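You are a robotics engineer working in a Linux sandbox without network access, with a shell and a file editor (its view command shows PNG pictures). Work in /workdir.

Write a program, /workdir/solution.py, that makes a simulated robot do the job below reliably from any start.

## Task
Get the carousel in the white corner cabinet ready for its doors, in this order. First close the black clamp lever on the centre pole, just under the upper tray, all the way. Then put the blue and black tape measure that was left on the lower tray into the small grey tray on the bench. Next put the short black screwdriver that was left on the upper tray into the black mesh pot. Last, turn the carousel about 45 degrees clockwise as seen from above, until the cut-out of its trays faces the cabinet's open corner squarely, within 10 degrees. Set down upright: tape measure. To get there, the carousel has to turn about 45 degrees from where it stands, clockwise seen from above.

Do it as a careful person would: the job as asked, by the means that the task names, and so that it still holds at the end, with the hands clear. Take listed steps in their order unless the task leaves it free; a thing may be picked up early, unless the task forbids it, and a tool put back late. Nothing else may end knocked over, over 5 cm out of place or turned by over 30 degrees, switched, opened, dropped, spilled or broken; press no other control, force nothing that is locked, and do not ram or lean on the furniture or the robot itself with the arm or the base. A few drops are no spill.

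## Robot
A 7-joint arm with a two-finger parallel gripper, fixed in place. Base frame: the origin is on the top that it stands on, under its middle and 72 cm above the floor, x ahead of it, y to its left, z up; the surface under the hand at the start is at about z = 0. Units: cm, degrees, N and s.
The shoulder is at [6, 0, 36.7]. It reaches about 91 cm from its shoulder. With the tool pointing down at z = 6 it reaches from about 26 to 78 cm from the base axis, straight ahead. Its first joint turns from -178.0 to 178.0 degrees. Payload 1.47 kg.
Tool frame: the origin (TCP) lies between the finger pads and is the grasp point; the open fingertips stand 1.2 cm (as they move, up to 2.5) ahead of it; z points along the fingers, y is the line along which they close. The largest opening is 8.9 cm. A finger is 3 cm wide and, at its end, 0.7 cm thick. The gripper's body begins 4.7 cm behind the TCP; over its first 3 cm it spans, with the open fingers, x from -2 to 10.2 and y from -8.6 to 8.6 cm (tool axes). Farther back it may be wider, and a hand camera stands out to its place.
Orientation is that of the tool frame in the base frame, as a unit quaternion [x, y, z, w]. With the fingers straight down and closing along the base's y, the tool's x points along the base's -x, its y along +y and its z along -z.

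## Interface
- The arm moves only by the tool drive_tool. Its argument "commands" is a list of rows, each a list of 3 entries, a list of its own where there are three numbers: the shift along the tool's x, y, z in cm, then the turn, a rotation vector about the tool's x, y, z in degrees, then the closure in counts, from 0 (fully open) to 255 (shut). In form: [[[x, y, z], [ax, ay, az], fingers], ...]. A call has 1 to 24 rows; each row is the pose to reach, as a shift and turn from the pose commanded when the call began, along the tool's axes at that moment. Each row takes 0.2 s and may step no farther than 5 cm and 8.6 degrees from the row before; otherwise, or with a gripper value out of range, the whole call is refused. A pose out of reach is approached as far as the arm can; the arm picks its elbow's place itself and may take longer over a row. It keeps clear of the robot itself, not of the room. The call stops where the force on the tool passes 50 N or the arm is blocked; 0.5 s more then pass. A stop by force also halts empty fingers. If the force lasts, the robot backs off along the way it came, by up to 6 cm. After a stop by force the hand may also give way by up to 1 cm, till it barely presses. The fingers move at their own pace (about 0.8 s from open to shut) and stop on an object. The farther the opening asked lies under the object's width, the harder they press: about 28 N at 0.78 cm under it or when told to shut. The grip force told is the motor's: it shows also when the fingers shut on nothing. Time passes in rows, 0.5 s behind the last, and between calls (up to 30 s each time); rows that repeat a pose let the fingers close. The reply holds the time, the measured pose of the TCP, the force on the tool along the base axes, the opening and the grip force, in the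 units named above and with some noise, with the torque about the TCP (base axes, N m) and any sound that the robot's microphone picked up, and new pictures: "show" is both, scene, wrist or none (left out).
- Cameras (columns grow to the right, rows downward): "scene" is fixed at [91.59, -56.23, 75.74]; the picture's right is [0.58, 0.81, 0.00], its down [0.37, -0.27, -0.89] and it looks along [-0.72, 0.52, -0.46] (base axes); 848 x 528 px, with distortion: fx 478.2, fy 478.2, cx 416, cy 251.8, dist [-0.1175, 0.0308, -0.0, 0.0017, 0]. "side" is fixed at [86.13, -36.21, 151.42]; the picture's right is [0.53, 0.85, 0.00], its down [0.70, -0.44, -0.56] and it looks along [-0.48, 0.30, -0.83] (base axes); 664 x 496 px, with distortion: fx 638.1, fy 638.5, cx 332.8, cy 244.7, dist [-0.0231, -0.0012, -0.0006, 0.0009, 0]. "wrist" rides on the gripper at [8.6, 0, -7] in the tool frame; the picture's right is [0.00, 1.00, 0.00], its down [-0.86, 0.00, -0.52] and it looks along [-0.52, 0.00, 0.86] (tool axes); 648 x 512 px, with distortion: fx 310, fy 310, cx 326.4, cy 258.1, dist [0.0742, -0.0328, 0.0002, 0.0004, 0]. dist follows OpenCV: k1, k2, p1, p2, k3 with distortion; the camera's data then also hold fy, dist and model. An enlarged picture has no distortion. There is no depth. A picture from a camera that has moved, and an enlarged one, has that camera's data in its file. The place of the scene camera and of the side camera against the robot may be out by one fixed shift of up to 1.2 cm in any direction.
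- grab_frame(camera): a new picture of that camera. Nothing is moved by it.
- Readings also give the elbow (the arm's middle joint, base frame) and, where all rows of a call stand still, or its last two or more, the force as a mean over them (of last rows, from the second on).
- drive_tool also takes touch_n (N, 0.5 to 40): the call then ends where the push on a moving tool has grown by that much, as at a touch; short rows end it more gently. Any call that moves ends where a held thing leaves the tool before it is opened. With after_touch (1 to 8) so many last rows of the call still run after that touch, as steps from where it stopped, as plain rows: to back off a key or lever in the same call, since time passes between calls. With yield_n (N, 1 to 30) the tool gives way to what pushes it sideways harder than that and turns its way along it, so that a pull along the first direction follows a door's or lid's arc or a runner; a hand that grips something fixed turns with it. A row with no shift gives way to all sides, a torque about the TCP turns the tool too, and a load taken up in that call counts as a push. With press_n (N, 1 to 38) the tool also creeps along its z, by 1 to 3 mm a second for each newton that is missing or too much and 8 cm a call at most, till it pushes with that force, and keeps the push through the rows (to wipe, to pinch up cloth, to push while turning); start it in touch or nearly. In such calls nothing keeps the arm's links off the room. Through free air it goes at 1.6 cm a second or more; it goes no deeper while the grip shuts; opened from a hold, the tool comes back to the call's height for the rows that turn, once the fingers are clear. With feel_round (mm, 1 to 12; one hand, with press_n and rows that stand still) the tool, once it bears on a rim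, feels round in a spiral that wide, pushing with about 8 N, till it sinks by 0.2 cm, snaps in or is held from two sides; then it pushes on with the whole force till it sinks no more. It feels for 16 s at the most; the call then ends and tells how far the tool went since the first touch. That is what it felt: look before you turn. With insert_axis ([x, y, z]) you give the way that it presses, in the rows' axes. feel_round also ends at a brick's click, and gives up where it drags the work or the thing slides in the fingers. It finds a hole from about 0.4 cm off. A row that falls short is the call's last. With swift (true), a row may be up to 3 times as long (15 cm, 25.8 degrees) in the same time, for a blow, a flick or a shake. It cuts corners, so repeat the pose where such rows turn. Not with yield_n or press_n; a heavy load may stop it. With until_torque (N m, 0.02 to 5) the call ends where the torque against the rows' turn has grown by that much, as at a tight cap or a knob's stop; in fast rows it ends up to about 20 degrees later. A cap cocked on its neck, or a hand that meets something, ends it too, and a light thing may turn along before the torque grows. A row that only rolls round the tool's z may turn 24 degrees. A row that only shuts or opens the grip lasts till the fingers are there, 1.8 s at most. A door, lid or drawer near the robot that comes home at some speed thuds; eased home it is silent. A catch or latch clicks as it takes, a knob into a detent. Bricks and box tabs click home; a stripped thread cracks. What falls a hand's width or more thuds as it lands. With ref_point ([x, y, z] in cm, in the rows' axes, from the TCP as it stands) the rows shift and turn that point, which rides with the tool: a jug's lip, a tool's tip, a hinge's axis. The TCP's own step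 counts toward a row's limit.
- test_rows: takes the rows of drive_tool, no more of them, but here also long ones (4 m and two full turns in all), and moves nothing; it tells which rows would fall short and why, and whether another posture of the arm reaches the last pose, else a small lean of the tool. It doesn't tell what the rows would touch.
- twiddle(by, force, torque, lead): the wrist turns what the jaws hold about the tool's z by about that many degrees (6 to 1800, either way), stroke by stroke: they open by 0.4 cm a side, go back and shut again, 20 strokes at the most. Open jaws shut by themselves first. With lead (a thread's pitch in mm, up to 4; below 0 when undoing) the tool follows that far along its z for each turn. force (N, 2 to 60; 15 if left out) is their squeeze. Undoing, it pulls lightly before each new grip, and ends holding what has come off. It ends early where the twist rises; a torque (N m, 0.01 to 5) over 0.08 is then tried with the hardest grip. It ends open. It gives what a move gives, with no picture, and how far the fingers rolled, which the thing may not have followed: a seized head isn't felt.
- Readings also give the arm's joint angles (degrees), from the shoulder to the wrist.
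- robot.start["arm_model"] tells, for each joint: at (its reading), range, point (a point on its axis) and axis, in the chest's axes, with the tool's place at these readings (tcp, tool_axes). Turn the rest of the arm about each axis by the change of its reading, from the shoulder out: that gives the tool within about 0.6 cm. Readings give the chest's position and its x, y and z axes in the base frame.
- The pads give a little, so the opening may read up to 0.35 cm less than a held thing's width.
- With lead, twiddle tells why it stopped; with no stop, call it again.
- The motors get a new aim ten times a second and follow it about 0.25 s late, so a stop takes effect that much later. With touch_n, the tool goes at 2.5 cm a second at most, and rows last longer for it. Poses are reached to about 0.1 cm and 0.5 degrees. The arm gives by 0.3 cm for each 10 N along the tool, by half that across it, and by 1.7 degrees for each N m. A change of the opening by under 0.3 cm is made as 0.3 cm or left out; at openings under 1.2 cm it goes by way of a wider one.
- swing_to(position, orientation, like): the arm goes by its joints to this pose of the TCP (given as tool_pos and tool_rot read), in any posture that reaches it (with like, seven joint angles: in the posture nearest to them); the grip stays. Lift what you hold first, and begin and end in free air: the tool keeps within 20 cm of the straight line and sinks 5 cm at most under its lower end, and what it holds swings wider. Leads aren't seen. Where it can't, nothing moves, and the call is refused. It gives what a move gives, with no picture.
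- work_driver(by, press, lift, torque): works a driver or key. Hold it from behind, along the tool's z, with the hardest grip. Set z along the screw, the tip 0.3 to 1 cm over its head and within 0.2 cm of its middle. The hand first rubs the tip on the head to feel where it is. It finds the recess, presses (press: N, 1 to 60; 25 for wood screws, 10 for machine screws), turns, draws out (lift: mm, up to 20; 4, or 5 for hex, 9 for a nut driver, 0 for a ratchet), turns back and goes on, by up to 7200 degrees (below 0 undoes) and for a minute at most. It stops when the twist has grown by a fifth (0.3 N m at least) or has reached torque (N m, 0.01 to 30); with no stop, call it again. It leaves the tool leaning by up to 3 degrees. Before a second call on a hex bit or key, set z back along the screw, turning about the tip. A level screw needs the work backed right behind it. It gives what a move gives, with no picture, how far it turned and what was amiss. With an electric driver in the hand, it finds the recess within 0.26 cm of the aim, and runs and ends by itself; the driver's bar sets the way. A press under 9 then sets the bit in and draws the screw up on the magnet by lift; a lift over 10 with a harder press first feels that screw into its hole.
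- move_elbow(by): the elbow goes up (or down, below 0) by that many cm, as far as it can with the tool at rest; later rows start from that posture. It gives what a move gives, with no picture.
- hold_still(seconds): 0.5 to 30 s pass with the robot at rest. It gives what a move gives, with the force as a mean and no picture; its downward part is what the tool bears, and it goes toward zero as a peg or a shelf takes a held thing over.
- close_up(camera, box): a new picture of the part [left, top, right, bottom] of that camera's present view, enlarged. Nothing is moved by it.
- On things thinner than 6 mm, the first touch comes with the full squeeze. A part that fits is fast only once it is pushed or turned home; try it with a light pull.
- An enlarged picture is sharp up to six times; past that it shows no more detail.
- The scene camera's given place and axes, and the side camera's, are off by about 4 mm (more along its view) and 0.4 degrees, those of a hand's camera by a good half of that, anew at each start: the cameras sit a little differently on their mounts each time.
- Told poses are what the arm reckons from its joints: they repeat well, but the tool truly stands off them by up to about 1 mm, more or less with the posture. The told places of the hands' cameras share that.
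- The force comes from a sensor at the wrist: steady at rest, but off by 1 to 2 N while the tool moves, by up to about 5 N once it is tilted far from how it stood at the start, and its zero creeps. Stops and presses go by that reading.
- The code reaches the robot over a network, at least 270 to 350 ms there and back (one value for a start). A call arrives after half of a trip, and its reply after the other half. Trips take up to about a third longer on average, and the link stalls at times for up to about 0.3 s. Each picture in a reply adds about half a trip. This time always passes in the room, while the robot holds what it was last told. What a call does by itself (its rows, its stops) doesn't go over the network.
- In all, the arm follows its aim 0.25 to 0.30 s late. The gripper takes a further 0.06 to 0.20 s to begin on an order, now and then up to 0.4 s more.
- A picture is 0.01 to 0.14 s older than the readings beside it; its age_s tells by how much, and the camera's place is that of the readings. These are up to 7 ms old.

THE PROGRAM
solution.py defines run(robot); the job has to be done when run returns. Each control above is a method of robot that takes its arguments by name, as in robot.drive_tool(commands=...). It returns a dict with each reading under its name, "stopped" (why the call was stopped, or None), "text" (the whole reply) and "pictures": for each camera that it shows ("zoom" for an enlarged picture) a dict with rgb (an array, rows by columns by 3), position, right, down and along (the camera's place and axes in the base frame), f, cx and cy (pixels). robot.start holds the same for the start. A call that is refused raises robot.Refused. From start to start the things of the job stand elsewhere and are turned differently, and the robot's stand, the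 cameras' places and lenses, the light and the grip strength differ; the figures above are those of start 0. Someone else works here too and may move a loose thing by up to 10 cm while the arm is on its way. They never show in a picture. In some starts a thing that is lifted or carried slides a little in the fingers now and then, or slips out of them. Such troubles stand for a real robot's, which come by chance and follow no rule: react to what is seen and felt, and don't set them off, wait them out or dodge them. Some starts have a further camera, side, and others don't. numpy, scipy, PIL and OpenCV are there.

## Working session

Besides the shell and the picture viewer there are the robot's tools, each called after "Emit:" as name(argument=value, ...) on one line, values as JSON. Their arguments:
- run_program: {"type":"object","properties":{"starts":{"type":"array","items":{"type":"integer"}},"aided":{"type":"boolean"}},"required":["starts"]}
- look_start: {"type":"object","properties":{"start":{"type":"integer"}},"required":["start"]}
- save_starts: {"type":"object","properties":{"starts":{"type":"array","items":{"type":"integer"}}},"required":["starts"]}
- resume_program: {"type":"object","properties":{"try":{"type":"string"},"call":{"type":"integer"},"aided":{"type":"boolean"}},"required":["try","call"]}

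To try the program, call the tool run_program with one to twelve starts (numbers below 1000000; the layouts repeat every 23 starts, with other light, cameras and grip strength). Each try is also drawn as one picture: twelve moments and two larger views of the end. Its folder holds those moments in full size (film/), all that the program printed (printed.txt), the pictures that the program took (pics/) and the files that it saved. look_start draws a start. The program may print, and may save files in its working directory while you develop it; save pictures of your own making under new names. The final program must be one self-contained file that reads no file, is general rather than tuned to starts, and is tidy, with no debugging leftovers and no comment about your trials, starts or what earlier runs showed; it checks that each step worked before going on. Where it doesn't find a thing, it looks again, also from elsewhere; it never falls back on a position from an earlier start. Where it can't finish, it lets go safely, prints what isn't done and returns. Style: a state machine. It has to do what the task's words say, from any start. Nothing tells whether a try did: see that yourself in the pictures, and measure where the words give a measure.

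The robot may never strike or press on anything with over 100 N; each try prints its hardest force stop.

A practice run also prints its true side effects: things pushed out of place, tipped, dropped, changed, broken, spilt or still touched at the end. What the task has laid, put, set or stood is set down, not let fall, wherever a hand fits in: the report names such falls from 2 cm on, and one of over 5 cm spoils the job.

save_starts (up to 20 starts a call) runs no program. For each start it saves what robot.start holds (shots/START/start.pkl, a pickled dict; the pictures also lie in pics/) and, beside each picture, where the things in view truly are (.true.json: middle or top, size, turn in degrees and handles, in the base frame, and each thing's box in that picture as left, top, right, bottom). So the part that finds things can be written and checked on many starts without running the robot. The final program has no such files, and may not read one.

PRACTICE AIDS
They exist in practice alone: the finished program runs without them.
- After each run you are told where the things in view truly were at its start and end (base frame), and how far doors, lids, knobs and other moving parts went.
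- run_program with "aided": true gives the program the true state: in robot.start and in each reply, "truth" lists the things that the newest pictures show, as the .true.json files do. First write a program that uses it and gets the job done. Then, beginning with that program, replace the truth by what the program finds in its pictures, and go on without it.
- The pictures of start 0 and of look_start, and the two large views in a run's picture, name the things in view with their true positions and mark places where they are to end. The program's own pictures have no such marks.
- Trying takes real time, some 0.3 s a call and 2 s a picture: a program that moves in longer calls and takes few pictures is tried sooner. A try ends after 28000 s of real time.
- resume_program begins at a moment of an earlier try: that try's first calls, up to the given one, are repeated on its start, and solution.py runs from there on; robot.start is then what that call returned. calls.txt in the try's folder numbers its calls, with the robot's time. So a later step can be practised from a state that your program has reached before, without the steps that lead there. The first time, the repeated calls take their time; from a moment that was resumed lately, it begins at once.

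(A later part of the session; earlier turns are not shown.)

Emit:
run_program(starts=[0,2,5,4], aided=true)

```text
start 0: the program crashed; ended at 44 s after 29 calls; force stops 0; side effects: none; picture: runs/008_start0/film.png
truly, at the start (base frame, cm): tray clamp lever middle [14.2, 63.0, 30.8], turned to 70.0 degrees (shut 0.0, open 70.0); tape measure middle [20.8, 35.5, 12.7], turned 128.0 degrees; grey fittings tray top [27.4, -26.9, 0.3], turned -54.0 degrees; stubby screwdriver middle [13.5, 45.8, 42.6], turned -141.0 degrees; pen pot middle [9.9, -18.9, 4.9], turned 19.0 degrees; carousel middle [18.8, 71.3, 16.2], turned to 45.0 degrees (shut 0.0, open 360.0); upper left door holder middle [24.1, 48.3, 82.1], turned to 18.0 degrees (shut 0.0, open 19.0)
truly, at the end (base frame, cm): tray clamp lever middle [14.2, 63.0, 30.8], turned to 70.0 degrees (shut 0.0, open 70.0); tape measure middle [20.8, 35.5, 12.7], turned 128.0 degrees; grey fittings tray top [27.4, -26.9, 0.3], turned -54.0 degrees; stubby screwdriver middle [13.5, 45.8, 42.6], turned -141.0 degrees; pen pot middle [9.9, -18.9, 4.9], turned 19.0 degrees; carousel middle [18.8, 71.3, 16.2], turned to 45.0 degrees (shut 0.0, open 360.0); upper left door holder middle [24.1, 48.3, 82.1], turned to 18.0 degrees (shut 0.0, open 19.0); upper carousel tray middle [18.0, 72.5, 40.0], slid to -7.0 (shut 0.0, open 12.0)
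truly, parts that move: tray clamp lever turns from 0 (shut) to 70 (open) degrees: 70 at the start, 70 to 70 on the way, 70 at the end; carousel turns from 0 (shut) to 360 (open) degrees: 45 at the start, 45 to 45 on the way, 45 at the end; upper left door holder turns from 0 (shut) to 19 (open) degrees: 18 at the start, 18 to 18 on the way, 18 at the end; upper carousel tray slides from 0 (shut) to 120 (open) mm: -70 at the start, -70 to -70 on the way, -70 at the end; lower left door holder turns from 0 (shut) to 19 (open) degrees: 18 at the start, 18 to 18 on the way, 18 at the end
13 swing 20.8 [-11, 59, 121, 90, -14, 104, -113] dev 12.5 [15.32, 37.01, 56.5] 8.88 [-0.5, 0.1, -0.3]  
  #14 swing 22.0 [-16, 59, 124, 95, -12, 110, -121] dev 7.6 [14.93, 32.1, 55.33] 8.88 [0.0, 0.1, -0.2]  
  #15 swing 23.3 [-15, 60, 128, 88, -11, 104, -116] dev 19.2 [15.36, 34.36, 62.02] 8.88 [-0.2, -0.3, -0.4]  
  #16 swing 24.5 [-12, 58, 131, 91, -18, 107, -117] dev 22.2 [13.2, 34.21, 60.02] 8.88 [-0.1, 0.0, -0.4]  
  #17 swing 25.8 [-21, 61, 131, 84, -20, 101, -107] dev 25.0 [23.68, 34.77, 64.22] 8.88 [-0.4, 1.1, -0.6]  
  #18 swing 26.8 [-21, 61, 131, 84, -20, 101, -107] dev 23.1 [23.69, 34.76, 64.23] 8.88 [-0.1, 0.1, -0.1]  
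  #19 swing 28.1 [-25, 57, 133, 87, -20, 98, -104] dev 19.7 [22.28, 35.25, 64.7] 8.88 [-0.1, 0.1, -0.4]  
  #20 swing 29.4 [-25, 59, 133, 77, -19, 99, -107] dev 25.3 [27.38, 33.21, 69.27] 8.88 [-0.3, -0.1, -0.1]  
  #21 swing 30.5 [-21, 62, 133, 82, -16, 103, -104] dev 23.2 [22.79, 32.5, 66.59] 8.88 [-0.1, -0.5, -0.4]  
  #22 swing 31.8 [-18, 63, 134, 84, -24, 101, -109] dev 26.9 [22.91, 35.55, 64.66] 8.88 [-0.3, -0.1, 0.0]  
  #23 swing 33.0 [-25, 62, 129, 81, -23, 102, -106] dev 26.8 [30.14, 33.29, 63.49] 8.88 [-0.2, 0.0, -0.1]  
  #24 swing 35.0 [-17, 61, 134, 88, -17, 94, -103] dev 26.5 [16.65, 36.37, 67.07] 8.88 [-0.5, 0.0, -0.3]  
  #25 swing 37.0 [-20, 62, 132, 85, -19, 100, -113] dev 23.0 [22.19, 34.79, 64.83] 8.88 [-0.5, 0.0, -0.4]  
  #26 swing 38.9 [-21, 59, 134, 83, -20, 98, -109] dev 21.7 [21.73, 34.97, 67.49] 8.88 [-0.3, 0.0, -0.3]  
  #27 swing 40.0 [-21, 57, 132, 84, -24, 94, -105] dev 20.3 [23.13, 37.99, 66.75] 8.88 [-0.2, -0.2, 0.1]  
  #28 swing 41.3 [-22, 59, 130, 89, -20, 101, -111] dev 17.1 [21.05, 34.81, 61.21] 8.88 [-0.4, -0.1, -0.1]  
  #29 swing 44.1 [-49, 67, 136, 117, -10, 71, -88] dev 71.8 [13.49, 40.23, 56.64] 8.88 [-0.4, 0.3, -0.6] the arm was blocked (hand on something outside); the commanded pose is now the measured one 
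Traceback (most recent call last):
  File "solution.py", line 1148, in run
    else: hand.swing([hand.q,q])
          ~~~~~~~~~~^^^^^^^^^^^^
  File "solution.py", line 704, in swing
    raise Setback(f"a swing was stopped: {stopped}")
<run_path>.Setback: a swing was stopped: the arm was blocked (hand on something outside); the commanded pose is now the measured one

start 2: the program ran to its end; ended at 54 s after 34 calls; force stops 0; side effects: none; picture: runs/008_start2/film.png
truly, at the start (base frame, cm): tray clamp lever middle [17.7, 59.4, 30.8], turned to 70.0 degrees (shut 0.0, open 70.0); tape measure middle [21.5, 50.6, 12.7], turned -78.0 degrees; grey fittings tray top [19.5, -29.5, 0.3], turned 139.0 degrees; stubby screwdriver middle [23.8, 39.8, 42.6], turned -58.0 degrees; pen pot middle [10.9, -18.5, 4.9], turned -169.0 degrees; carousel middle [22.4, 67.8, 16.2], turned to 45.0 degrees (shut 0.0, open 360.0); upper left door holder middle [27.7, 44.7, 82.1], turned to 18.0 degrees (shut 0.0, open 19.0)
truly, at the end (base frame, cm): tray clamp lever middle [17.9, 59.2, 30.8], turned to 70.0 degrees (shut 0.0, open 70.0); tape measure middle [22.0, 50.5, 12.7], turned -76.0 degrees; grey fittings tray top [19.5, -29.5, 0.3], turned 139.0 degrees; stubby screwdriver middle [9.9, -18.8, 5.1], turned -13.0 degrees; pen pot middle [10.9, -18.5, 4.9], turned -169.0 degrees; carousel middle [22.3, 67.7, 16.2], turned to 46.8 degrees (shut 0.0, open 360.0); fittings tray middle [19.5, -29.5, 2.3], turned 139.0 degrees
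truly, parts that move: tray clamp lever turns from 0 (shut) to 70 (open) degrees: 70 at the start, 70 to 70 on the way, 70 at the end; carousel turns from 0 (shut) to 360 (open) degrees: 45 at the start, 45 to 46.8 on the way, 46.8 at the end; upper left door holder turns from 0 (shut) to 19 (open) degrees: 18 at the start, 18 to 18 on the way, 18 at the end; upper right door holder turns from 0 (shut) to 19 (open) degrees: 18 at the start, 18 to 18 on the way, 18 at the end; upper carousel tray slides from 0 (shut) to 120 (open) mm: -70 at the start, -70 to -70 on the way, -70 at the end; lower left door holder turns from 0 (shut) to 19 (open) degrees: 18 at the start, 18 to 18 on the way, 18 at the end; screwdriver reverse button slides from 0 (shut) to 3 (open) mm: -0 at the start, -0 to -0 on the way, -0 at the end; screwdriver forward button slides from 0 (shut) to 3 (open) mm: -0 at the start, -0 to -0 on the way, -0 at the end
g 9.7 [66, -36, -33, 119, 46, 85, -110] dev 0.9 [26.35, 28.27, 61.96] 8.88 [-0.3, 0.2, 0.4]  
  truth {'name': 'stubby screwdriver', 'centre': [23.8, 39.8, 42.6], 'size': [9.5, 3.6, 3.3], 'yaw': -58.0, 'tilt': 0, 'foot_top_z': [40.9, 44.2], 'handles': [[22.4, 42.0, 42.5]]}
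  grasp 0.56 0 False 37.0 False
  #11 drive 13.6 1 [26.38, 28.38, 61.93] F [-0.1, -0.2, 0.5] w 5.0 0.1  
  #12 swing 15.1 [69, -26, -26, 119, 26, 78, -82] dev 1.6 [28.31, 32.55, 50.59] 5.0 [-0.3, 0.0, 0.4]  
  truth {'name': 'stubby screwdriver', 'centre': [23.8, 39.8, 42.6], 'size': [9.5, 3.6, 3.3], 'yaw': -58.0, 'tilt': 0, 'foot_top_z': [40.9, 44.2], 'handles': [[22.4, 42.0, 42.5]]}
  #15 drive 20.5 8 [25.8, 36.71, 44.28] F [-0.2, -0.2, 0.3] w 5.0 0.0  
  #16 drive 22.1 1 [25.82, 36.71, 44.28] F [-0.2, 0.1, 0.5] w 0.6 27.4  
  #17 drive 23.4 2 [25.75, 36.62, 45.76] F [0.1, -0.7, 0.4] w 0.6 27.2  
place driver
  #18 swing 25.7 [61, -36, -21, 127, 18, 68, -62] dev 1.4 [31.09, 28.33, 50.76] 0.6 [-0.2, 0.1, -0.2]  
  #19 swing 26.9 [58, -39, -22, 128, 13, 68, -55] dev 1.5 [33.34, 24.53, 51.13] 0.6 [0.1, 0.6, -0.1]  
  #20 swing 28.0 [56, -41, -23, 129, 10, 69, -52] dev 1.2 [34.32, 22.39, 50.34] 0.6 [0.0, 0.8, 0.4]  
  #21 swing 30.4 [36, -45, -41, 144, -20, 84, -28] dev 2.1 [31.26, -4.88, 32.61] 0.6 [-0.1, 0.1, -0.5]  
  #22 swing 33.1 [16, -49, -59, 159, -50, 99, -4] dev 1.4 [11.08, -18.58, 22.23] 0.6 [0.1, 0.1, -0.6]  
  truth {'name': 'pen pot', 'centre': [10.9, -18.5, 4.9], 'size': [8.0, 8.0, 9.8], 'yaw': -169.0, 'tilt': 0, 'foot_top_z': [0.0, 9.8]}
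  #25 drive 35.2 2 [11.1, -18.41, 22.21] F [-0.2, 0.2, -0.1] w 0.6 26.9  
  #26 drive 40.8 9 [10.95, -18.61, 10.93] F [-0.2, -0.1, 0.0] w 0.6 27.3  
  #27 drive 43.8 16 [11.0, -18.54, 9.58] F [0.2, 0.0, 1.0] w 0.6 27.0 stopped in row 11: the force on the tool changed by as much  
  #28 drive 45.0 1 [11.05, -18.47, 9.56] F [-0.2, 0.3, 0.3] w 1.6 0.1  
  #29 drive 48.1 11 [11.05, -18.54, 22.24] F [-0.3, 0.2, 0.6] w 1.6 0.1  
check_placed driver
  #30 swing 50.2 [9, -56, -56, 135, -25, 70, -47] dev 1.4 [28.25, -28.79, 38.15] 1.6 [-0.2, 0.2, 0.2]  
  #31 drive 52.1 1 [28.29, -28.8, 38.11] F [0.1, -0.1, 0.2] w 8.88 0.1  
  truth {'name': 'stubby screwdriver', 'centre': [9.9, -18.8, 5.1], 'size': [9.5, 3.6, 3.3], 'yaw': -13.0, 'tilt': 97, 'foot_top_z': [0.1, 10.0], 'handles': [[9.6, -18.7, 2.5]]}
  truth {'name': 'pen pot', 'centre': [10.9, -18.5, 4.9], 'size': [8.0, 8.0, 9.8], 'yaw': -169.0, 'tilt': 0, 'foot_top_z': [0.0, 9.8]}
The job is done.

start 5: the program ran to its end; ended at 79 s after 48 calls; force stops 0; side effects: none; picture: runs/008_start5/film.png
truly, at the start (base frame, cm): tray clamp lever middle [17.7, 59.4, 30.8], turned to 70.0 degrees (shut 0.0, open 70.0); tape measure middle [9.7, 36.3, 12.7], turned -61.0 degrees; grey fittings tray top [34.5, -31.1, 0.3], turned -16.0 degrees; stubby screwdriver middle [20.9, 32.0, 42.6], turned -149.0 degrees; pen pot middle [13.5, -21.3, 4.9], turned -145.0 degrees; carousel middle [22.4, 67.8, 16.2], turned to 45.0 degrees (shut 0.0, open 360.0)
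truly, at the end (base frame, cm): tray clamp lever middle [19.4, 58.0, 30.8], turned to 70.0 degrees (shut 0.0, open 70.0); tape measure middle [17.1, 33.6, 12.7], turned -47.0 degrees; grey fittings tray top [34.5, -31.1, 0.3], turned -16.0 degrees; stubby screwdriver middle [79.5, 11.8, 7.4], turned 87.0 degrees; pen pot middle [13.5, -21.3, 4.9], turned -145.0 degrees; carousel middle [22.0, 67.2, 16.2], turned to 58.7 degrees (shut 0.0, open 360.0); upper left door holder middle [32.6, 46.0, 82.1], turned to 18.0 degrees (shut 0.0, open 19.0); upper carousel tray middle [20.9, 68.1, 40.0], slid to -7.0 (shut 0.0, open 12.0)
truly, parts that move: tray clamp lever turns from 0 (shut) to 70 (open) degrees: 70 at the start, 70 to 70 on the way, 70 at the end; carousel turns from 0 (shut) to 360 (open) degrees: 45 at the start, 45 to 58.7 on the way, 58.7 at the end; upper left door holder turns from 0 (shut) to 19 (open) degrees: 18 at the start, 18 to 18 on the way, 18 at the end; upper right door holder turns from 0 (shut) to 19 (open) degrees: 18 at the start, 18 to 18 on the way, 18 at the end; upper carousel tray slides from 0 (shut) to 120 (open) mm: -70 at the start, -70 to -70 on the way, -70 at the end; lower left door holder turns from 0 (shut) to 19 (open) degrees: 18 at the start, 18 to 18 on the way, 18 at the end; screwdriver reverse button slides from 0 (shut) to 3 (open) mm: -0 at the start, -0 to -0 on the way, -0 at the end; screwdriver forward button slides from 0 (shut) to 3 (open) mm: -0 at the start, -0 to -0 on the way, -0 at the end
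, 'tilt': 0, 'foot_top_z': [40.9, 44.2], 'handles': [[19.7, 38.2, 42.5]]}
  #34 drive 55.3 8 [22.9, 32.78, 44.22] F [-1.1, -0.7, 0.3] w 5.02 0.0  
  #35 drive 57.0 1 [22.9, 32.78, 44.23] F [-1.2, -0.5, 0.1] w 0.61 27.2  
  #36 drive 58.5 3 [22.82, 32.78, 45.77] F [-1.1, -0.3, -0.7] w 0.61 27.4  
place driver
  #37 swing 61.5 [61, -37, -22, 130, 21, 63, 116] dev 1.4 [31.77, 28.87, 49.99] 0.61 [-1.3, -0.5, 0.0]  
  #38 swing 62.6 [58, -36, -23, 130, 20, 63, 118] dev 3.7 [34.02, 27.18, 49.93] 0.61 [-1.3, -0.8, -0.4]  
  #39 swing 63.8 [56, -36, -24, 131, 18, 63, 121] dev 2.8 [35.58, 25.32, 48.9] 0.61 [-1.9, 3.8, 2.2]  
  #40 swing 65.2 [29, -31, -36, 142, -11, 72, 142] dev 20.4 [38.9, 16.13, 42.09] 0.0 [-0.2, -1.4, -0.2] the held thing left the tool; the commanded pose is now the measured one ['heard: thud']
  setback: the held thing left the fingers
pick driver
  #41 swing 68.0 [74, -28, -1, 94, -12, 93, 119] dev 1.4 [21.08, 31.86, 65.58] 0.0 [-0.2, -0.1, 0.4]  
  #42 drive 70.8 1 [21.02, 31.97, 65.52] F [-0.3, -0.1, 0.3] w 8.89 0.0  
  truth {'name': 'stubby screwdriver', 'centre': [79.5, 11.8, 7.4], 'size': [9.5, 3.6, 3.3], 'yaw': 87.0, 'tilt': 154, 'foot_top_z': [4.1, 10.6], 'handles': [[79.4, 9.3, 8.0]]}
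  setback: no way was found to move the driver
pick driver
  truth {'name': 'stubby screwdriver', 'centre': [79.5, 11.8, 7.4], 'size': [9.5, 3.6, 3.3], 'yaw': 87.0, 'tilt': 154, 'foot_top_z': [4.1, 10.6], 'handles': [[79.4, 9.3, 8.0]]}
  setback: no way was found to move the driver
pick driver
  truth {'name': 'stubby screwdriver', 'centre': [79.5, 11.8, 7.4], 'size': [9.5, 3.6, 3.3], 'yaw': 87.0, 'tilt': 154, 'foot_top_z': [4.1, 10.6], 'handles': [[79.4, 9.3, 8.0]]}
  setback: no way was found to move the driver
pick driver
  truth {'name': 'stubby screwdriver', 'centre': [79.5, 11.8, 7.4], 'size': [9.5, 3.6, 3.3], 'yaw': 87.0, 'tilt': 154, 'foot_top_z': [4.1, 10.6], 'handles': [[79.4, 9.3, 8.0]]}
  setback: no way was found to move the driver
pick driver
  truth {'name': 'stubby screwdriver', 'centre': [79.5, 11.8, 7.4], 'size': [9.5, 3.6, 3.3], 'yaw': 87.0, 'tilt': 154, 'foot_top_z': [4.1, 10.6], 'handles': [[79.4, 9.3, 8.0]]}
  setback: no way was found to move the driver
pick driver
  truth {'name': 'stubby screwdriver', 'centre': [79.5, 11.8, 7.4], 'size': [9.5, 3.6, 3.3], 'yaw': 87.0, 'tilt': 154, 'foot_top_z': [4.1, 10.6], 'handles': [[79.4, 9.3, 8.0]]}
  setback: no way was found to move the driver
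Not done: putting the screwdriver into the pot

start 4: the program ran to its end; ended at 118 s after 77 calls; force stops 0; side effects: none; picture: runs/008_start4/film.png
truly, at the start (base frame, cm): tray clamp lever middle [14.2, 63.0, 30.8], turned to 70.0 degrees (shut 0.0, open 70.0); tape measure middle [10.1, 45.4, 12.7], turned 169.0 degrees; grey fittings tray top [35.0, -33.1, 0.3], turned -145.0 degrees; stubby screwdriver middle [11.9, 53.2, 42.6], turned 104.0 degrees; pen pot middle [18.3, -22.3, 4.9], turned -67.0 degrees; carousel middle [18.8, 71.3, 16.2], turned to 45.0 degrees (shut 0.0, open 360.0); upper left door holder middle [24.1, 48.3, 82.1], turned to 18.0 degrees (shut 0.0, open 19.0); upper carousel tray middle [18.0, 72.5, 40.0], slid to -7.0 (shut 0.0, open 12.0)
truly, at the end (base frame, cm): tray clamp lever middle [15.4, 61.8, 30.8], turned to 70.0 degrees (shut 0.0, open 70.0); tape measure middle [14.5, 43.8, 12.7], turned 179.0 degrees; grey fittings tray top [35.0, -33.1, 0.3], turned -145.0 degrees; stubby screwdriver middle [26.2, 36.3, 41.9], turned -51.0 degrees; pen pot middle [18.3, -22.3, 4.9], turned -67.0 degrees; carousel middle [18.5, 70.9, 16.2], turned to 55.1 degrees (shut 0.0, open 360.0); upper left door holder middle [27.8, 49.1, 82.1], turned to 18.0 degrees (shut 0.0, open 19.0); upper carousel tray middle [17.5, 71.9, 40.0], slid to -7.0 (shut 0.0, open 12.0)
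truly, parts that move: tray clamp lever turns from 0 (shut) to 70 (open) degrees: 70 at the start, 70 to 70 on the way, 70 at the end; carousel turns from 0 (shut) to 360 (open) degrees: 45 at the start, 45 to 55.1 on the way, 55.1 at the end; upper left door holder turns from 0 (shut) to 19 (open) degrees: 18 at the start, 18 to 18 on the way, 18 at the end; upper carousel tray slides from 0 (shut) to 120 (open) mm: -70 at the start, -70 to -70 on the way, -70 at the end; upper right door holder turns from 0 (shut) to 19 (open) degrees: 18 at the start, 18 to 18 on the way, 18 at the end; lower left door holder turns from 0 (shut) to 19 (open) degrees: 18 at the start, 18 to 18 on the way, 18 at the end
0.0  
  #56 swing 91.7 [103, -41, -25, 120, -2, 77, -144] dev 1.6 [15.1, 33.92, 54.73] 4.99 [0.2, 0.2, 0.4]  
  #57 swing 93.2 [105, -56, -8, 143, -26, 61, -146] dev 0.7 [9.38, 33.09, 50.68] 4.99 [-0.2, 0.1, 0.2]  
  truth {'name': 'stubby screwdriver', 'centre': [12.2, 41.1, 42.6], 'size': [9.5, 3.6, 3.3], 'yaw': -109.0, 'tilt': 0, 'foot_top_z': [40.9, 44.2], 'handles': [[13.0, 43.6, 42.5]]}
  #60 drive 98.8 8 [11.02, 37.56, 44.22] F [-0.4, -0.1, 0.3] w 4.99 0.0  
  #61 drive 100.5 1 [11.02, 37.56, 44.22] F [-0.4, 0.0, 0.3] w 0.6 27.2  
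  #62 drive 102.0 3 [10.98, 37.58, 45.77] F [-0.5, 0.0, -0.1] w 0.6 27.6  
place driver
  #63 swing 104.6 [98, -47, -27, 138, -20, 47, -154] dev 0.7 [23.3, 37.17, 50.63] 0.6 [-0.7, -0.2, -0.5]  
  #64 swing 105.8 [97, -47, -30, 136, -19, 47, -155] dev 0.4 [25.86, 36.47, 50.85] 0.6 [-0.5, -0.2, -0.1]  
  #65 swing 107.3 [94, -46, -35, 135, -18, 49, -156] dev 0.4 [30.72, 33.83, 49.91] 0.0 [-0.2, 0.3, 0.6] the held thing left the tool; the commanded pose is now the measured one 
  setback: the held thing left the fingers
pick driver
  #66 swing 109.8 [93, -59, -32, 135, 23, 54, -88] dev 0.9 [19.77, 31.96, 60.39] 0.0 [-0.9, -1.3, 1.4]  
  #67 drive 111.8 1 [19.79, 31.97, 60.36] F [-0.7, -1.3, 1.4] w 8.83 0.1  
  truth {'name': 'stubby screwdriver', 'centre': [26.2, 36.3, 41.9], 'size': [9.5, 3.6, 3.3], 'yaw': -51.0, 'tilt': 154, 'foot_top_z': [38.6, 45.1], 'handles': [[24.6, 38.3, 42.5]]}
  setback: no way was found to move the driver
pick driver
  truth {'name': 'stubby screwdriver', 'centre': [26.2, 36.3, 41.9], 'size': [9.5, 3.6, 3.3], 'yaw': -51.0, 'tilt': 154, 'foot_top_z': [38.6, 45.1], 'handles': [[24.6, 38.3, 42.5]]}
  setback: no way was found to move the driver
pick driver
  truth {'name': 'stubby screwdriver', 'centre': [26.2, 36.3, 41.9], 'size': [9.5, 3.6, 3.3], 'yaw': -51.0, 'tilt': 154, 'foot_top_z': [38.6, 45.1], 'handles': [[24.6, 38.3, 42.5]]}
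  setback: no way was found to move the driver
pick driver
  truth {'name': 'stubby screwdriver', 'centre': [26.2, 36.3, 41.9], 'size': [9.5, 3.6, 3.3], 'yaw': -51.0, 'tilt': 154, 'foot_top_z': [38.6, 45.1], 'handles': [[24.6, 38.3, 42.5]]}
  setback: no way was found to move the driver
pick driver
  truth {'name': 'stubby screwdriver', 'centre': [26.2, 36.3, 41.9], 'size': [9.5, 3.6, 3.3], 'yaw': -51.0, 'tilt': 154, 'foot_top_z': [38.6, 45.1], 'handles': [[24.6, 38.3, 42.5]]}
  setback: no way was found to move the driver
Not done: putting the screwdriver into the pot
```

```bash
cd /workdir; cat runs/008_start5/printed.txt | cut -c1-220 | head -60; echo; cat runs/008_start4/printed.txt | cut -c1-220 | head -80
```

```text
  #1 swing 1.6 [54, -46, -55, 100, -22, 109, -126] dev 0.7 [35.72, -17.61, 50.75] 8.89 [-1.0, 0.4, 0.1]  
  #2 swing 3.2 [50, -51, -81, 101, -23, 102, -98] dev 0.3 [30.98, -31.28, 37.82] 8.89 [-0.9, -0.4, 0.3]  
  truth {'name': 'pen pot', 'centre': [13.5, -21.3, 4.9], 'size': [8.0, 8.0, 9.8], 'yaw': -145.0, 'tilt': 0, 'foot_top_z': [0.0, 9.8]}
  truth {'name': 'grey fittings tray', 'top': [34.5, -31.1, 0.3], 'size': [9.4, 13.4], 'yaw': -16.0}
pick driver
  #7 swing 6.9 [64, -42, -58, 106, 6, 95, -114] dev 0.6 [40.95, 0.57, 53.07] 8.89 [-1.6, -0.5, 0.4]  
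  #8 swing 9.3 [79, -34, -35, 112, 35, 88, -129] dev 0.9 [24.38, 29.69, 61.44] 8.89 [-1.5, -0.6, 0.4]  
  truth {'name': 'stubby screwdriver', 'centre': [20.9, 32.0, 42.6], 'size': [9.5, 3.6, 3.3], 'yaw': -149.0, 'tilt': 0, 'foot_top_z': [40.9, 44.2], 'handles': [[23.2, 33.3, 42.5]]}
  grasp 3.5 0 False 15.0 True
  #11 drive 13.4 1 [24.31, 29.8, 61.44] F [-1.6, -0.8, 0.4] w 6.5 0.0  
  #12 swing 15.5 [85, -31, -9, 117, -15, 83, -134] dev 1.0 [21.48, 32.38, 51.9] 6.5 [-0.2, -0.1, 0.4]  
  truth {'name': 'stubby screwdriver', 'centre': [20.9, 32.0, 42.6], 'size': [9.5, 3.6, 3.3], 'yaw': -149.0, 'tilt': 0, 'foot_top_z': [40.9, 44.2], 'handles': [[23.2, 33.3, 42.5]]}
  #15 drive 21.0 8 [23.28, 33.46, 44.11] F [-0.2, 0.0, 0.1] w 6.5 0.1  
  #16 drive 22.5 1 [23.28, 33.45, 44.12] F [-0.5, 0.0, 0.7] w 3.57 27.7  
  #17 drive 24.0 3 [23.3, 33.42, 45.69] F [-0.2, 0.1, -0.5] w 3.57 27.6  
place driver
  #18 swing 28.2 [82, -27, -12, 122, -6, 72, -20] dev 2.6 [21.71, 36.05, 47.28] 3.57 [-0.5, -0.1, -0.9]  
  #19 swing 31.9 [80, -22, -13, 119, 7, 73, 115] dev 4.1 [19.71, 38.41, 46.6] 3.57 [-0.4, -0.4, -0.9]  
  #20 swing 33.1 [80, -22, -13, 119, 7, 73, 126] dev 6.0 [19.51, 38.44, 46.13] 3.57 [-0.6, -0.3, -0.8]  
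  #21 drive 34.5 2 [19.49, 38.43, 46.17] F [-0.6, -0.3, -0.8] w 3.57 27.7  
  #22 drive 35.9 2 [19.5, 38.38, 45.35] F [-0.5, -0.2, -0.9] w 3.57 28.0  
  #23 drive 38.9 16 [19.54, 38.41, 44.11] F [-0.5, -0.3, 0.2] w 3.57 27.7 stopped in row 11: the force on the tool changed by as much  
  #24 drive 40.4 1 [19.53, 38.41, 44.11] F [-0.5, -0.1, 0.0] w 4.45 0.1  
  #25 drive 42.0 4 [19.46, 38.4, 46.13] F [-0.5, -0.3, 0.2] w 4.45 0.0  
pick driver
  #26 swing 43.6 [76, -28, -2, 94, -13, 93, 120] dev 0.6 [20.96, 31.94, 65.53] 4.45 [-0.4, -0.1, -0.5]  
  #27 drive 45.3 1 [21.0, 31.93, 65.55] F [-0.4, 0.0, 0.5] w 8.89 0.0  
  truth {'name': 'stubby screwdriver', 'centre': [21.0, 36.0, 42.6], 'size': [9.5, 3.6, 3.3], 'yaw': -60.0, 'tilt': 0, 'foot_top_z': [40.9, 44.2], 'handles': [[19.7, 38.2, 42.5]]}
  grasp 0.56 0 False 37.0 False
  #30 drive 48.2 1 [21.0, 31.93, 65.54] F [-0.5, 0.2, 0.4] w 5.02 0.1  
  #31 swing 49.9 [68, -37, -25, 127, 21, 77, 104] dev 0.6 [25.25, 28.63, 50.66] 5.02 [-1.0, -0.9, 0.4]  
  truth {'name': 'stubby screwdriver', 'centre': [21.0, 36.0, 42.6], 'size': [9.5, 3.6, 3.3], 'yaw': -60.0, 'tilt': 0, 'foot_top_z': [40.9, 44.2], 'handles': [[19.7, 38.2, 42.5]]}
  #34 drive 55.3 8 [22.9, 32.78, 44.22] F [-1.1, -0.7, 0.3] w 5.02 0.0  
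  #35 drive 57.0 1 [22.9, 32.78, 44.23] F [-1.2, -0.5, 0.1] w 0.61 27.2  
  #36 drive 58.5 3 [22.82, 32.78, 45.77] F [-1.1, -0.3, -0.7] w 0.61 27.4  
place driver
  #37 swing 61.5 [61, -37, -22, 130, 21, 63, 116] dev 1.4 [31.77, 28.87, 49.99] 0.61 [-1.3, -0.5, 0.0]  
  #38 swing 62.6 [58, -36, -23, 130, 20, 63, 118] dev 3.7 [34.02, 27.18, 49.93] 0.61 [-1.3, -0.8, -0.4]  
  #39 swing 63.8 [56, -36, -24, 131, 18, 63, 121] dev 2.8 [35.58, 25.32, 48.9] 0.61 [-1.9, 3.8, 2.2]  
  #40 swing 65.2 [29, -31, -36, 142, -11, 72, 142] dev 20.4 [38.9, 16.13, 42.09] 0.0 [-0.2, -1.4, -0.2] the held thing left the tool; the commanded pose is now the measured one ['heard: thud']
  setback: the held thing left the fingers
pick driver
  #41 swing 68.0 [74, -28, -1, 94, -12, 93, 119] dev 1.4 [21.08, 31.86, 65.58] 0.0 [-0.2, -0.1, 0.4]  
  #42 drive 70.8 1 [21.02, 31.97, 65.52] F [-0.3, -0.1, 0.3] w 8.89 0.0  
  truth {'name': 'stubby screwdriver', 'centre': [79.5, 11.8, 7.4], 'size': [9.5, 3.6, 3.3], 'yaw': 87.0, 'tilt': 154, 'foot_top_z': [4.1, 10.6], 'handles': [[79.4, 9.3, 8.0]]}
  setback: no way was found to move the driver
pick driver
  truth {'name': 'stubby screwdriver', 'centre': [79.5, 11.8, 7.4], 'size': [9.5, 3.6, 3.3], 'yaw': 87.0, 'tilt': 154, 'foot_top_z': [4.1, 10.6], 'handles': [[79.4, 9.3, 8.0]]}
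  setback: no way was found to move the driver
pick driver
  truth {'name': 'stubby screwdriver', 'centre': [79.5, 11.8, 7.4], 'size': [9.5, 3.6, 3.3], 'yaw': 87.0, 'tilt': 154, 'foot_top_z': [4.1, 10.6], 'handles': [[79.4, 9.3, 8.0]]}
  setback: no way was found to move the driver
pick driver
  truth {'name': 'stubby screwdriver', 'centre': [79.5, 11.8, 7.4], 'size': [9.5, 3.6, 3.3], 'yaw': 87.0, 'tilt': 154, 'foot_top_z': [4.1, 10.6], 'handles': [[79.4, 9.3, 8.0]]}
  setback: no way was found to move the driver
pick driver
  truth {'name': 'stubby screwdriver', 'centre': [79.5, 11.8, 7.4], 'size': [9.5, 3.6, 3.3], 'yaw': 87.0, 'tilt': 154, 'foot_top_z': [4.1, 10.6], 'handles': [[79.4, 9.3, 8.0]]}
  setback: no way was found to move the driver
pick driver
  truth {'name': 'stubby screwdriver', 'centre': [79.5, 11.8, 7.4], 'size': [9.5, 3.6, 3.3], 'yaw': 87.0, 'tilt': 154, 'foot_top_z': [4.1, 10.6], 'handles': [[79.4, 9.3, 8.0]]}

  #1 swing 2.3 [71, -6, -15, 65, -4, 121, -104] dev 3.1 [28.1, 27.72, 66.23] 8.88 [-0.2, 0.5, -0.4]  
  #2 swing 4.1 [66, -15, -40, 77, -8, 117, -113] dev 1.3 [39.77, 7.73, 62.27] 8.88 [0.1, 0.0, -0.3]  
  #3 swing 6.5 [61, -25, -66, 89, -12, 113, -123] dev 0.7 [39.78, -13.9, 52.55] 8.88 [-0.4, -0.3, -0.1]  
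  #4 swing 8.8 [56, -34, -91, 101, -16, 109, -132] dev 2.6 [29.41, -27.61, 37.6] 8.88 [-0.6, -0.5, 0.4]  
  truth {'name': 'pen pot', 'centre': [18.3, -22.3, 4.9], 'size': [8.0, 8.0, 9.8], 'yaw': -67.0, 'tilt': 0, 'foot_top_z': [0.0, 9.8]}
  truth {'name': 'grey fittings tray', 'top': [35.0, -33.1, 0.3], 'size': [9.4, 13.4], 'yaw': -145.0}
pick driver
  #9 swing 12.7 [68, -30, -63, 102, 12, 102, -130] dev 0.3 [40.99, 3.85, 51.66] 8.88 [-0.2, -0.8, 0.3]  
  #10 swing 15.2 [81, -24, -38, 103, 42, 94, -130] dev 1.5 [23.82, 33.09, 63.07] 8.88 [-0.8, -1.3, 0.8]  
  truth {'name': 'stubby screwdriver', 'centre': [11.9, 53.2, 42.6], 'size': [9.5, 3.6, 3.3], 'yaw': 104.0, 'tilt': 0, 'foot_top_z': [40.9, 44.2], 'handles': [[12.5, 50.7, 42.5]]}
  grasp 3.5 0 False 30.0 True
  #13 drive 20.0 1 [23.66, 33.16, 63.02] F [-0.5, -1.5, 1.0] w 6.48 0.0  
  #14 swing 23.0 [85, -22, -8, 119, 12, 57, -32] dev 2.6 [13.73, 46.05, 51.19] 6.48 [-0.4, -0.1, 0.2]  
  truth {'name': 'stubby screwdriver', 'centre': [11.9, 53.2, 42.6], 'size': [9.5, 3.6, 3.3], 'yaw': 104.0, 'tilt': 0, 'foot_top_z': [40.9, 44.2], 'handles': [[12.5, 50.7, 42.5]]}
  #17 drive 28.5 8 [12.65, 49.86, 44.29] F [-0.2, -0.3, 0.6] w 6.48 0.0  
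  #18 drive 30.8 1 [12.68, 49.85, 44.3] F [-0.1, -0.2, 0.7] w 3.55 28.4  
  #19 drive 32.0 2 [12.73, 49.9, 45.7] F [-0.4, -0.3, -0.8] w 3.55 27.3  
place driver
  #20 swing 35.1 [77, -6, -6, 106, 20, 67, -72] dev 1.2 [15.48, 49.98, 46.93] 3.55 [0.0, -0.4, -0.3]  
  #21 swing 37.2 [75, 9, 3, 86, 23, 97, -123] dev 2.9 [6.46, 48.37, 46.13] 3.52 [0.0, -0.5, -0.6]  
  #22 swing 39.0 [71, 22, 7, 67, 10, 123, -158] dev 4.1 [11.8, 43.13, 45.79] 3.44 [0.2, -0.5, -1.3]  
  #23 swing 40.1 [71, 23, 7, 65, 7, 121, -160] dev 4.0 [13.61, 44.11, 46.25] 3.44 [0.5, -0.4, -0.9]  
  #24 drive 41.4 2 [13.58, 44.12, 46.22] F [0.3, 0.0, -0.9] w 3.44 24.2  
  #25 drive 42.8 2 [13.58, 44.19, 45.51] F [0.0, -0.2, -1.1] w 3.44 24.0  
  #26 drive 45.4 16 [13.65, 44.21, 44.47] F [0.2, -0.1, 0.1] w 3.44 24.5 stopped in row 9: the force on the tool changed by as much a 
  #27 drive 46.9 1 [13.65, 44.2, 44.46] F [0.1, -0.1, -0.4] w 4.49 0.1  
  #28 drive 48.6 4 [13.56, 44.07, 46.31] F [0.5, -0.2, -0.7] w 4.49 0.0  
pick driver
  #29 swing 51.2 [66, 16, 5, 77, 19, 129, -164] dev 6.5 [11.03, 37.41, 47.33] 4.49 [-0.3, -1.1, -0.1]  
  #30 swing 52.5 [63, 10, -3, 83, 21, 124, -165] dev 3.5 [16.48, 35.91, 47.8] 4.49 [0.1, -0.9, 0.4]  
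  #31 swing 53.7 [62, 4, -9, 83, 21, 120, -167] dev 6.7 [20.35, 34.78, 51.1] 4.49 [0.3, -1.0, 0.1]  
  #32 swing 54.9 [63, 0, -11, 82, 22, 117, -168] dev 8.9 [21.14, 34.86, 54.44] 4.49 [0.3, -0.5, 0.0]  
  #33 swing 56.1 [70, -10, -16, 80, 24, 108, -171] dev 2.2 [19.74, 35.93, 63.61] 4.49 [-0.3, -0.6, -0.1]  
  #34 drive 57.8 1 [19.7, 35.91, 63.63] F [-0.1, -0.4, 0.5] w 8.88 0.0  
  truth {'name': 'stubby screwdriver', 'centre': [12.1, 41.2, 42.6], 'size': [9.5, 3.6, 3.3], 'yaw': -121.0, 'tilt': 0, 'foot_top_z': [40.9, 44.2], 'handles': [[13.4, 43.4, 42.5]]}
  grasp 3.5 0 False 15.0 True
  #37 drive 61.5 1 [19.7, 35.91, 63.62] F [-0.1, -0.4, 0.4] w 6.48 0.0  
  #38 swing 63.9 [108, -22, -21, 105, -11, 83, -149] dev 3.2 [14.04, 40.46, 54.92] 6.48 [0.1, 0.3, 0.0]  
  #39 swing 65.1 [114, -22, -23, 109, -17, 79, -145] dev 3.4 [12.47, 41.77, 51.85] 6.48 [0.2, 0.6, 0.1]  
  truth {'name': 'stubby screwdriver', 'centre': [12.1, 41.2, 42.6], 'size': [9.5, 3.6, 3.3], 'yaw': -121.0, 'tilt': 0, 'foot_top_z': [40.9, 44.2], 'handles': [[13.4, 43.4, 42.5]]}
  #42 drive 70.6 9 [13.53, 43.65, 44.17] F [-0.2, 0.4, 0.2] w 6.48 0.2  
  #43 drive 72.1 1 [13.49, 43.66, 44.19] F [-0.4, 0.7, 0.6] w 3.55 27.4  
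  #44 drive 73.4 2 [13.57, 43.6, 45.67] F [0.1, 0.1, -0.9] w 3.55 27.3  
place driver
  #45 swing 74.8 [111, -20, -24, 118, -14, 67, -159] dev 0.4 [13.03, 43.83, 46.15] 3.55 [-0.4, 0.6, -1.0]  
  #46 drive 76.2 2 [13.04, 43.85, 46.13] F [-0.2, 0.5, -0.8] w 3.55 27.7  
  #47 drive 77.6 2 [13.03, 43.73, 45.34] F [0.0, 0.2, -0.7] w 3.55 28.2  
  #48 drive 80.5 16 [13.11, 43.87, 44.2] F [0.0, 0.5, 0.5] w 3.55 27.8 stopped in row 10: the force on the tool changed by as much  
  #49 drive 82.0 1 [13.11, 43.88, 44.2] F [0.0, 0.2, 0.2] w 4.49 0.1  
  #50 drive 83.6 4 [13.03, 43.75, 46.15] F [0.0, 0.2, 0.0] w 4.49 0.0  
pick driver
  #51 swing 85.5 [104, -27, -42, 97, 22, 93, -141] dev 1.7 [20.7, 34.73, 62.62] 4.49 [-0.2, -0.4, 0.7]  
  #52 drive 87.2 1 [20.71, 34.73, 62.62] F [-0.1, -0.4, 0.7] w 8.88 0.0  
  truth {'name': 'stubby screwdriver', 'centre': [12.2, 41.1, 42.6], 'size': [9.5, 3.6, 3.3], 'yaw': -109.0, 'tilt': 0, 'foot_top_z': [40.9, 44.2], 'handles': [[13.0, 43.6, 42.5]]}
  grasp 0.56 0 False 37.0 False
  #55 drive 90.1 1 [20.71, 34.73, 62.62] F [-0.1, -0.4, 0.6] w 4.99 0.0  
  #56 swing 91.7 [103, -41, -25, 120, -2, 77, -144] dev 1.6 [15.1, 33.92, 54.73] 4.99 [0.2, 0.2, 0.4]  
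  #57 swing 93.2 [105, -56, -8, 143, -26, 61, -146] dev 0.7 [9.38, 33.09, 50.68] 4.99 [-0.2, 0.1, 0.2]  
  truth {'name': 'stubby screwdriver', 'centre': [12.2, 41.1, 42.6], 'size': [9.5, 3.6, 3.3], 'yaw': -109.0, 'tilt': 0, 'foot_top_z': [40.9, 44.2], 'handles': [[13.0, 43.6, 42.5]]}
  #60 drive 98.8 8 [11.02, 37.56, 44.22] F [-0.4, -0.1, 0.3] w 4.99 0.0  
  #61 drive 100.5 1 [11.02, 37.56, 44.22] F [-0.4, 0.0, 0.3] w 0.6 27.2  
  #62 drive 102.0 3 [10.98, 37.58, 45.77] F [-0.5, 0.0, -0.1] w 0.6 27.6  
place driver
  #63 swing 104.6 [98, -47, -27, 138, -20, 47, -154] dev 0.7 [23.3, 37.17, 50.63] 0.6 [-0.7, -0.2, -0.5]  
  #64 swing 105.8 [97, -47, -30, 136, -19, 47, -155] dev 0.4 [25.86, 36.47, 50.85] 0.6 [-0.5, -0.2, -0.1]  
  #65 swing 107.3 [94, -46, -35, 135, -18, 49, -156] dev 0.4 [30.72, 33.83, 49.91] 0.0 [-0.2, 0.3, 0.6] the held thing left the tool; the commanded pose is now the measured one 
  setback: the held thing left the fingers
pick driver
  #66 swing 109.8 [93, -59, -32, 135, 23, 54, -88] dev 0.9 [19.77, 31.96, 60.39] 0.0 [-0.9, -1.3, 1.4]  
  #67 drive 111.8 1 [19.79, 31.97, 60.36] F [-0.7, -1.3, 1.4] w 8.83 0.1  
  truth {'name': 'stubby screwdriver', 'centre': [26.2, 36.3, 41.9], 'size': [9.5, 3.6, 3.3], 'yaw': -51.0, 'tilt': 154, 'foot_top_z': [38.6, 45.1], 'handles': [[24.6, 38.3, 42.5]]}
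  setback: no way was found to move the driver
pick driver
  truth {'name': 'stubby screwdriver', 'centre': [26.2, 36.3, 41.9], 'size': [9.5, 3.6, 3.3], 'yaw': -51.0, 'tilt': 154, 'foot_top_z': [38.6, 45.1], 'handles': [[24.6, 38.3, 42.5]]}
  setback: no way was found to move the driver
pick driver
  truth {'name': 'stubby screwdriver', 'centre': [26.2, 36.3, 41.9], 'size': [9.5, 3.6, 3.3], 'yaw': -51.0, 'tilt': 154, 'foot_top_z': [38.6, 45.1], 'handles': [[24.6, 38.3, 42.5]]}
  setback: no way was found to move the driver
pick driver
  truth {'name': 'stubby screwdriver', 'centre': [26.2, 36.3, 41.9], 'size': [9.5, 3.6, 3.3], 'yaw': -51.0, 'tilt': 154, 'foot_top_z': [38.6, 45.1], 'handles': [[24.6, 38.3, 42.5]]}
```

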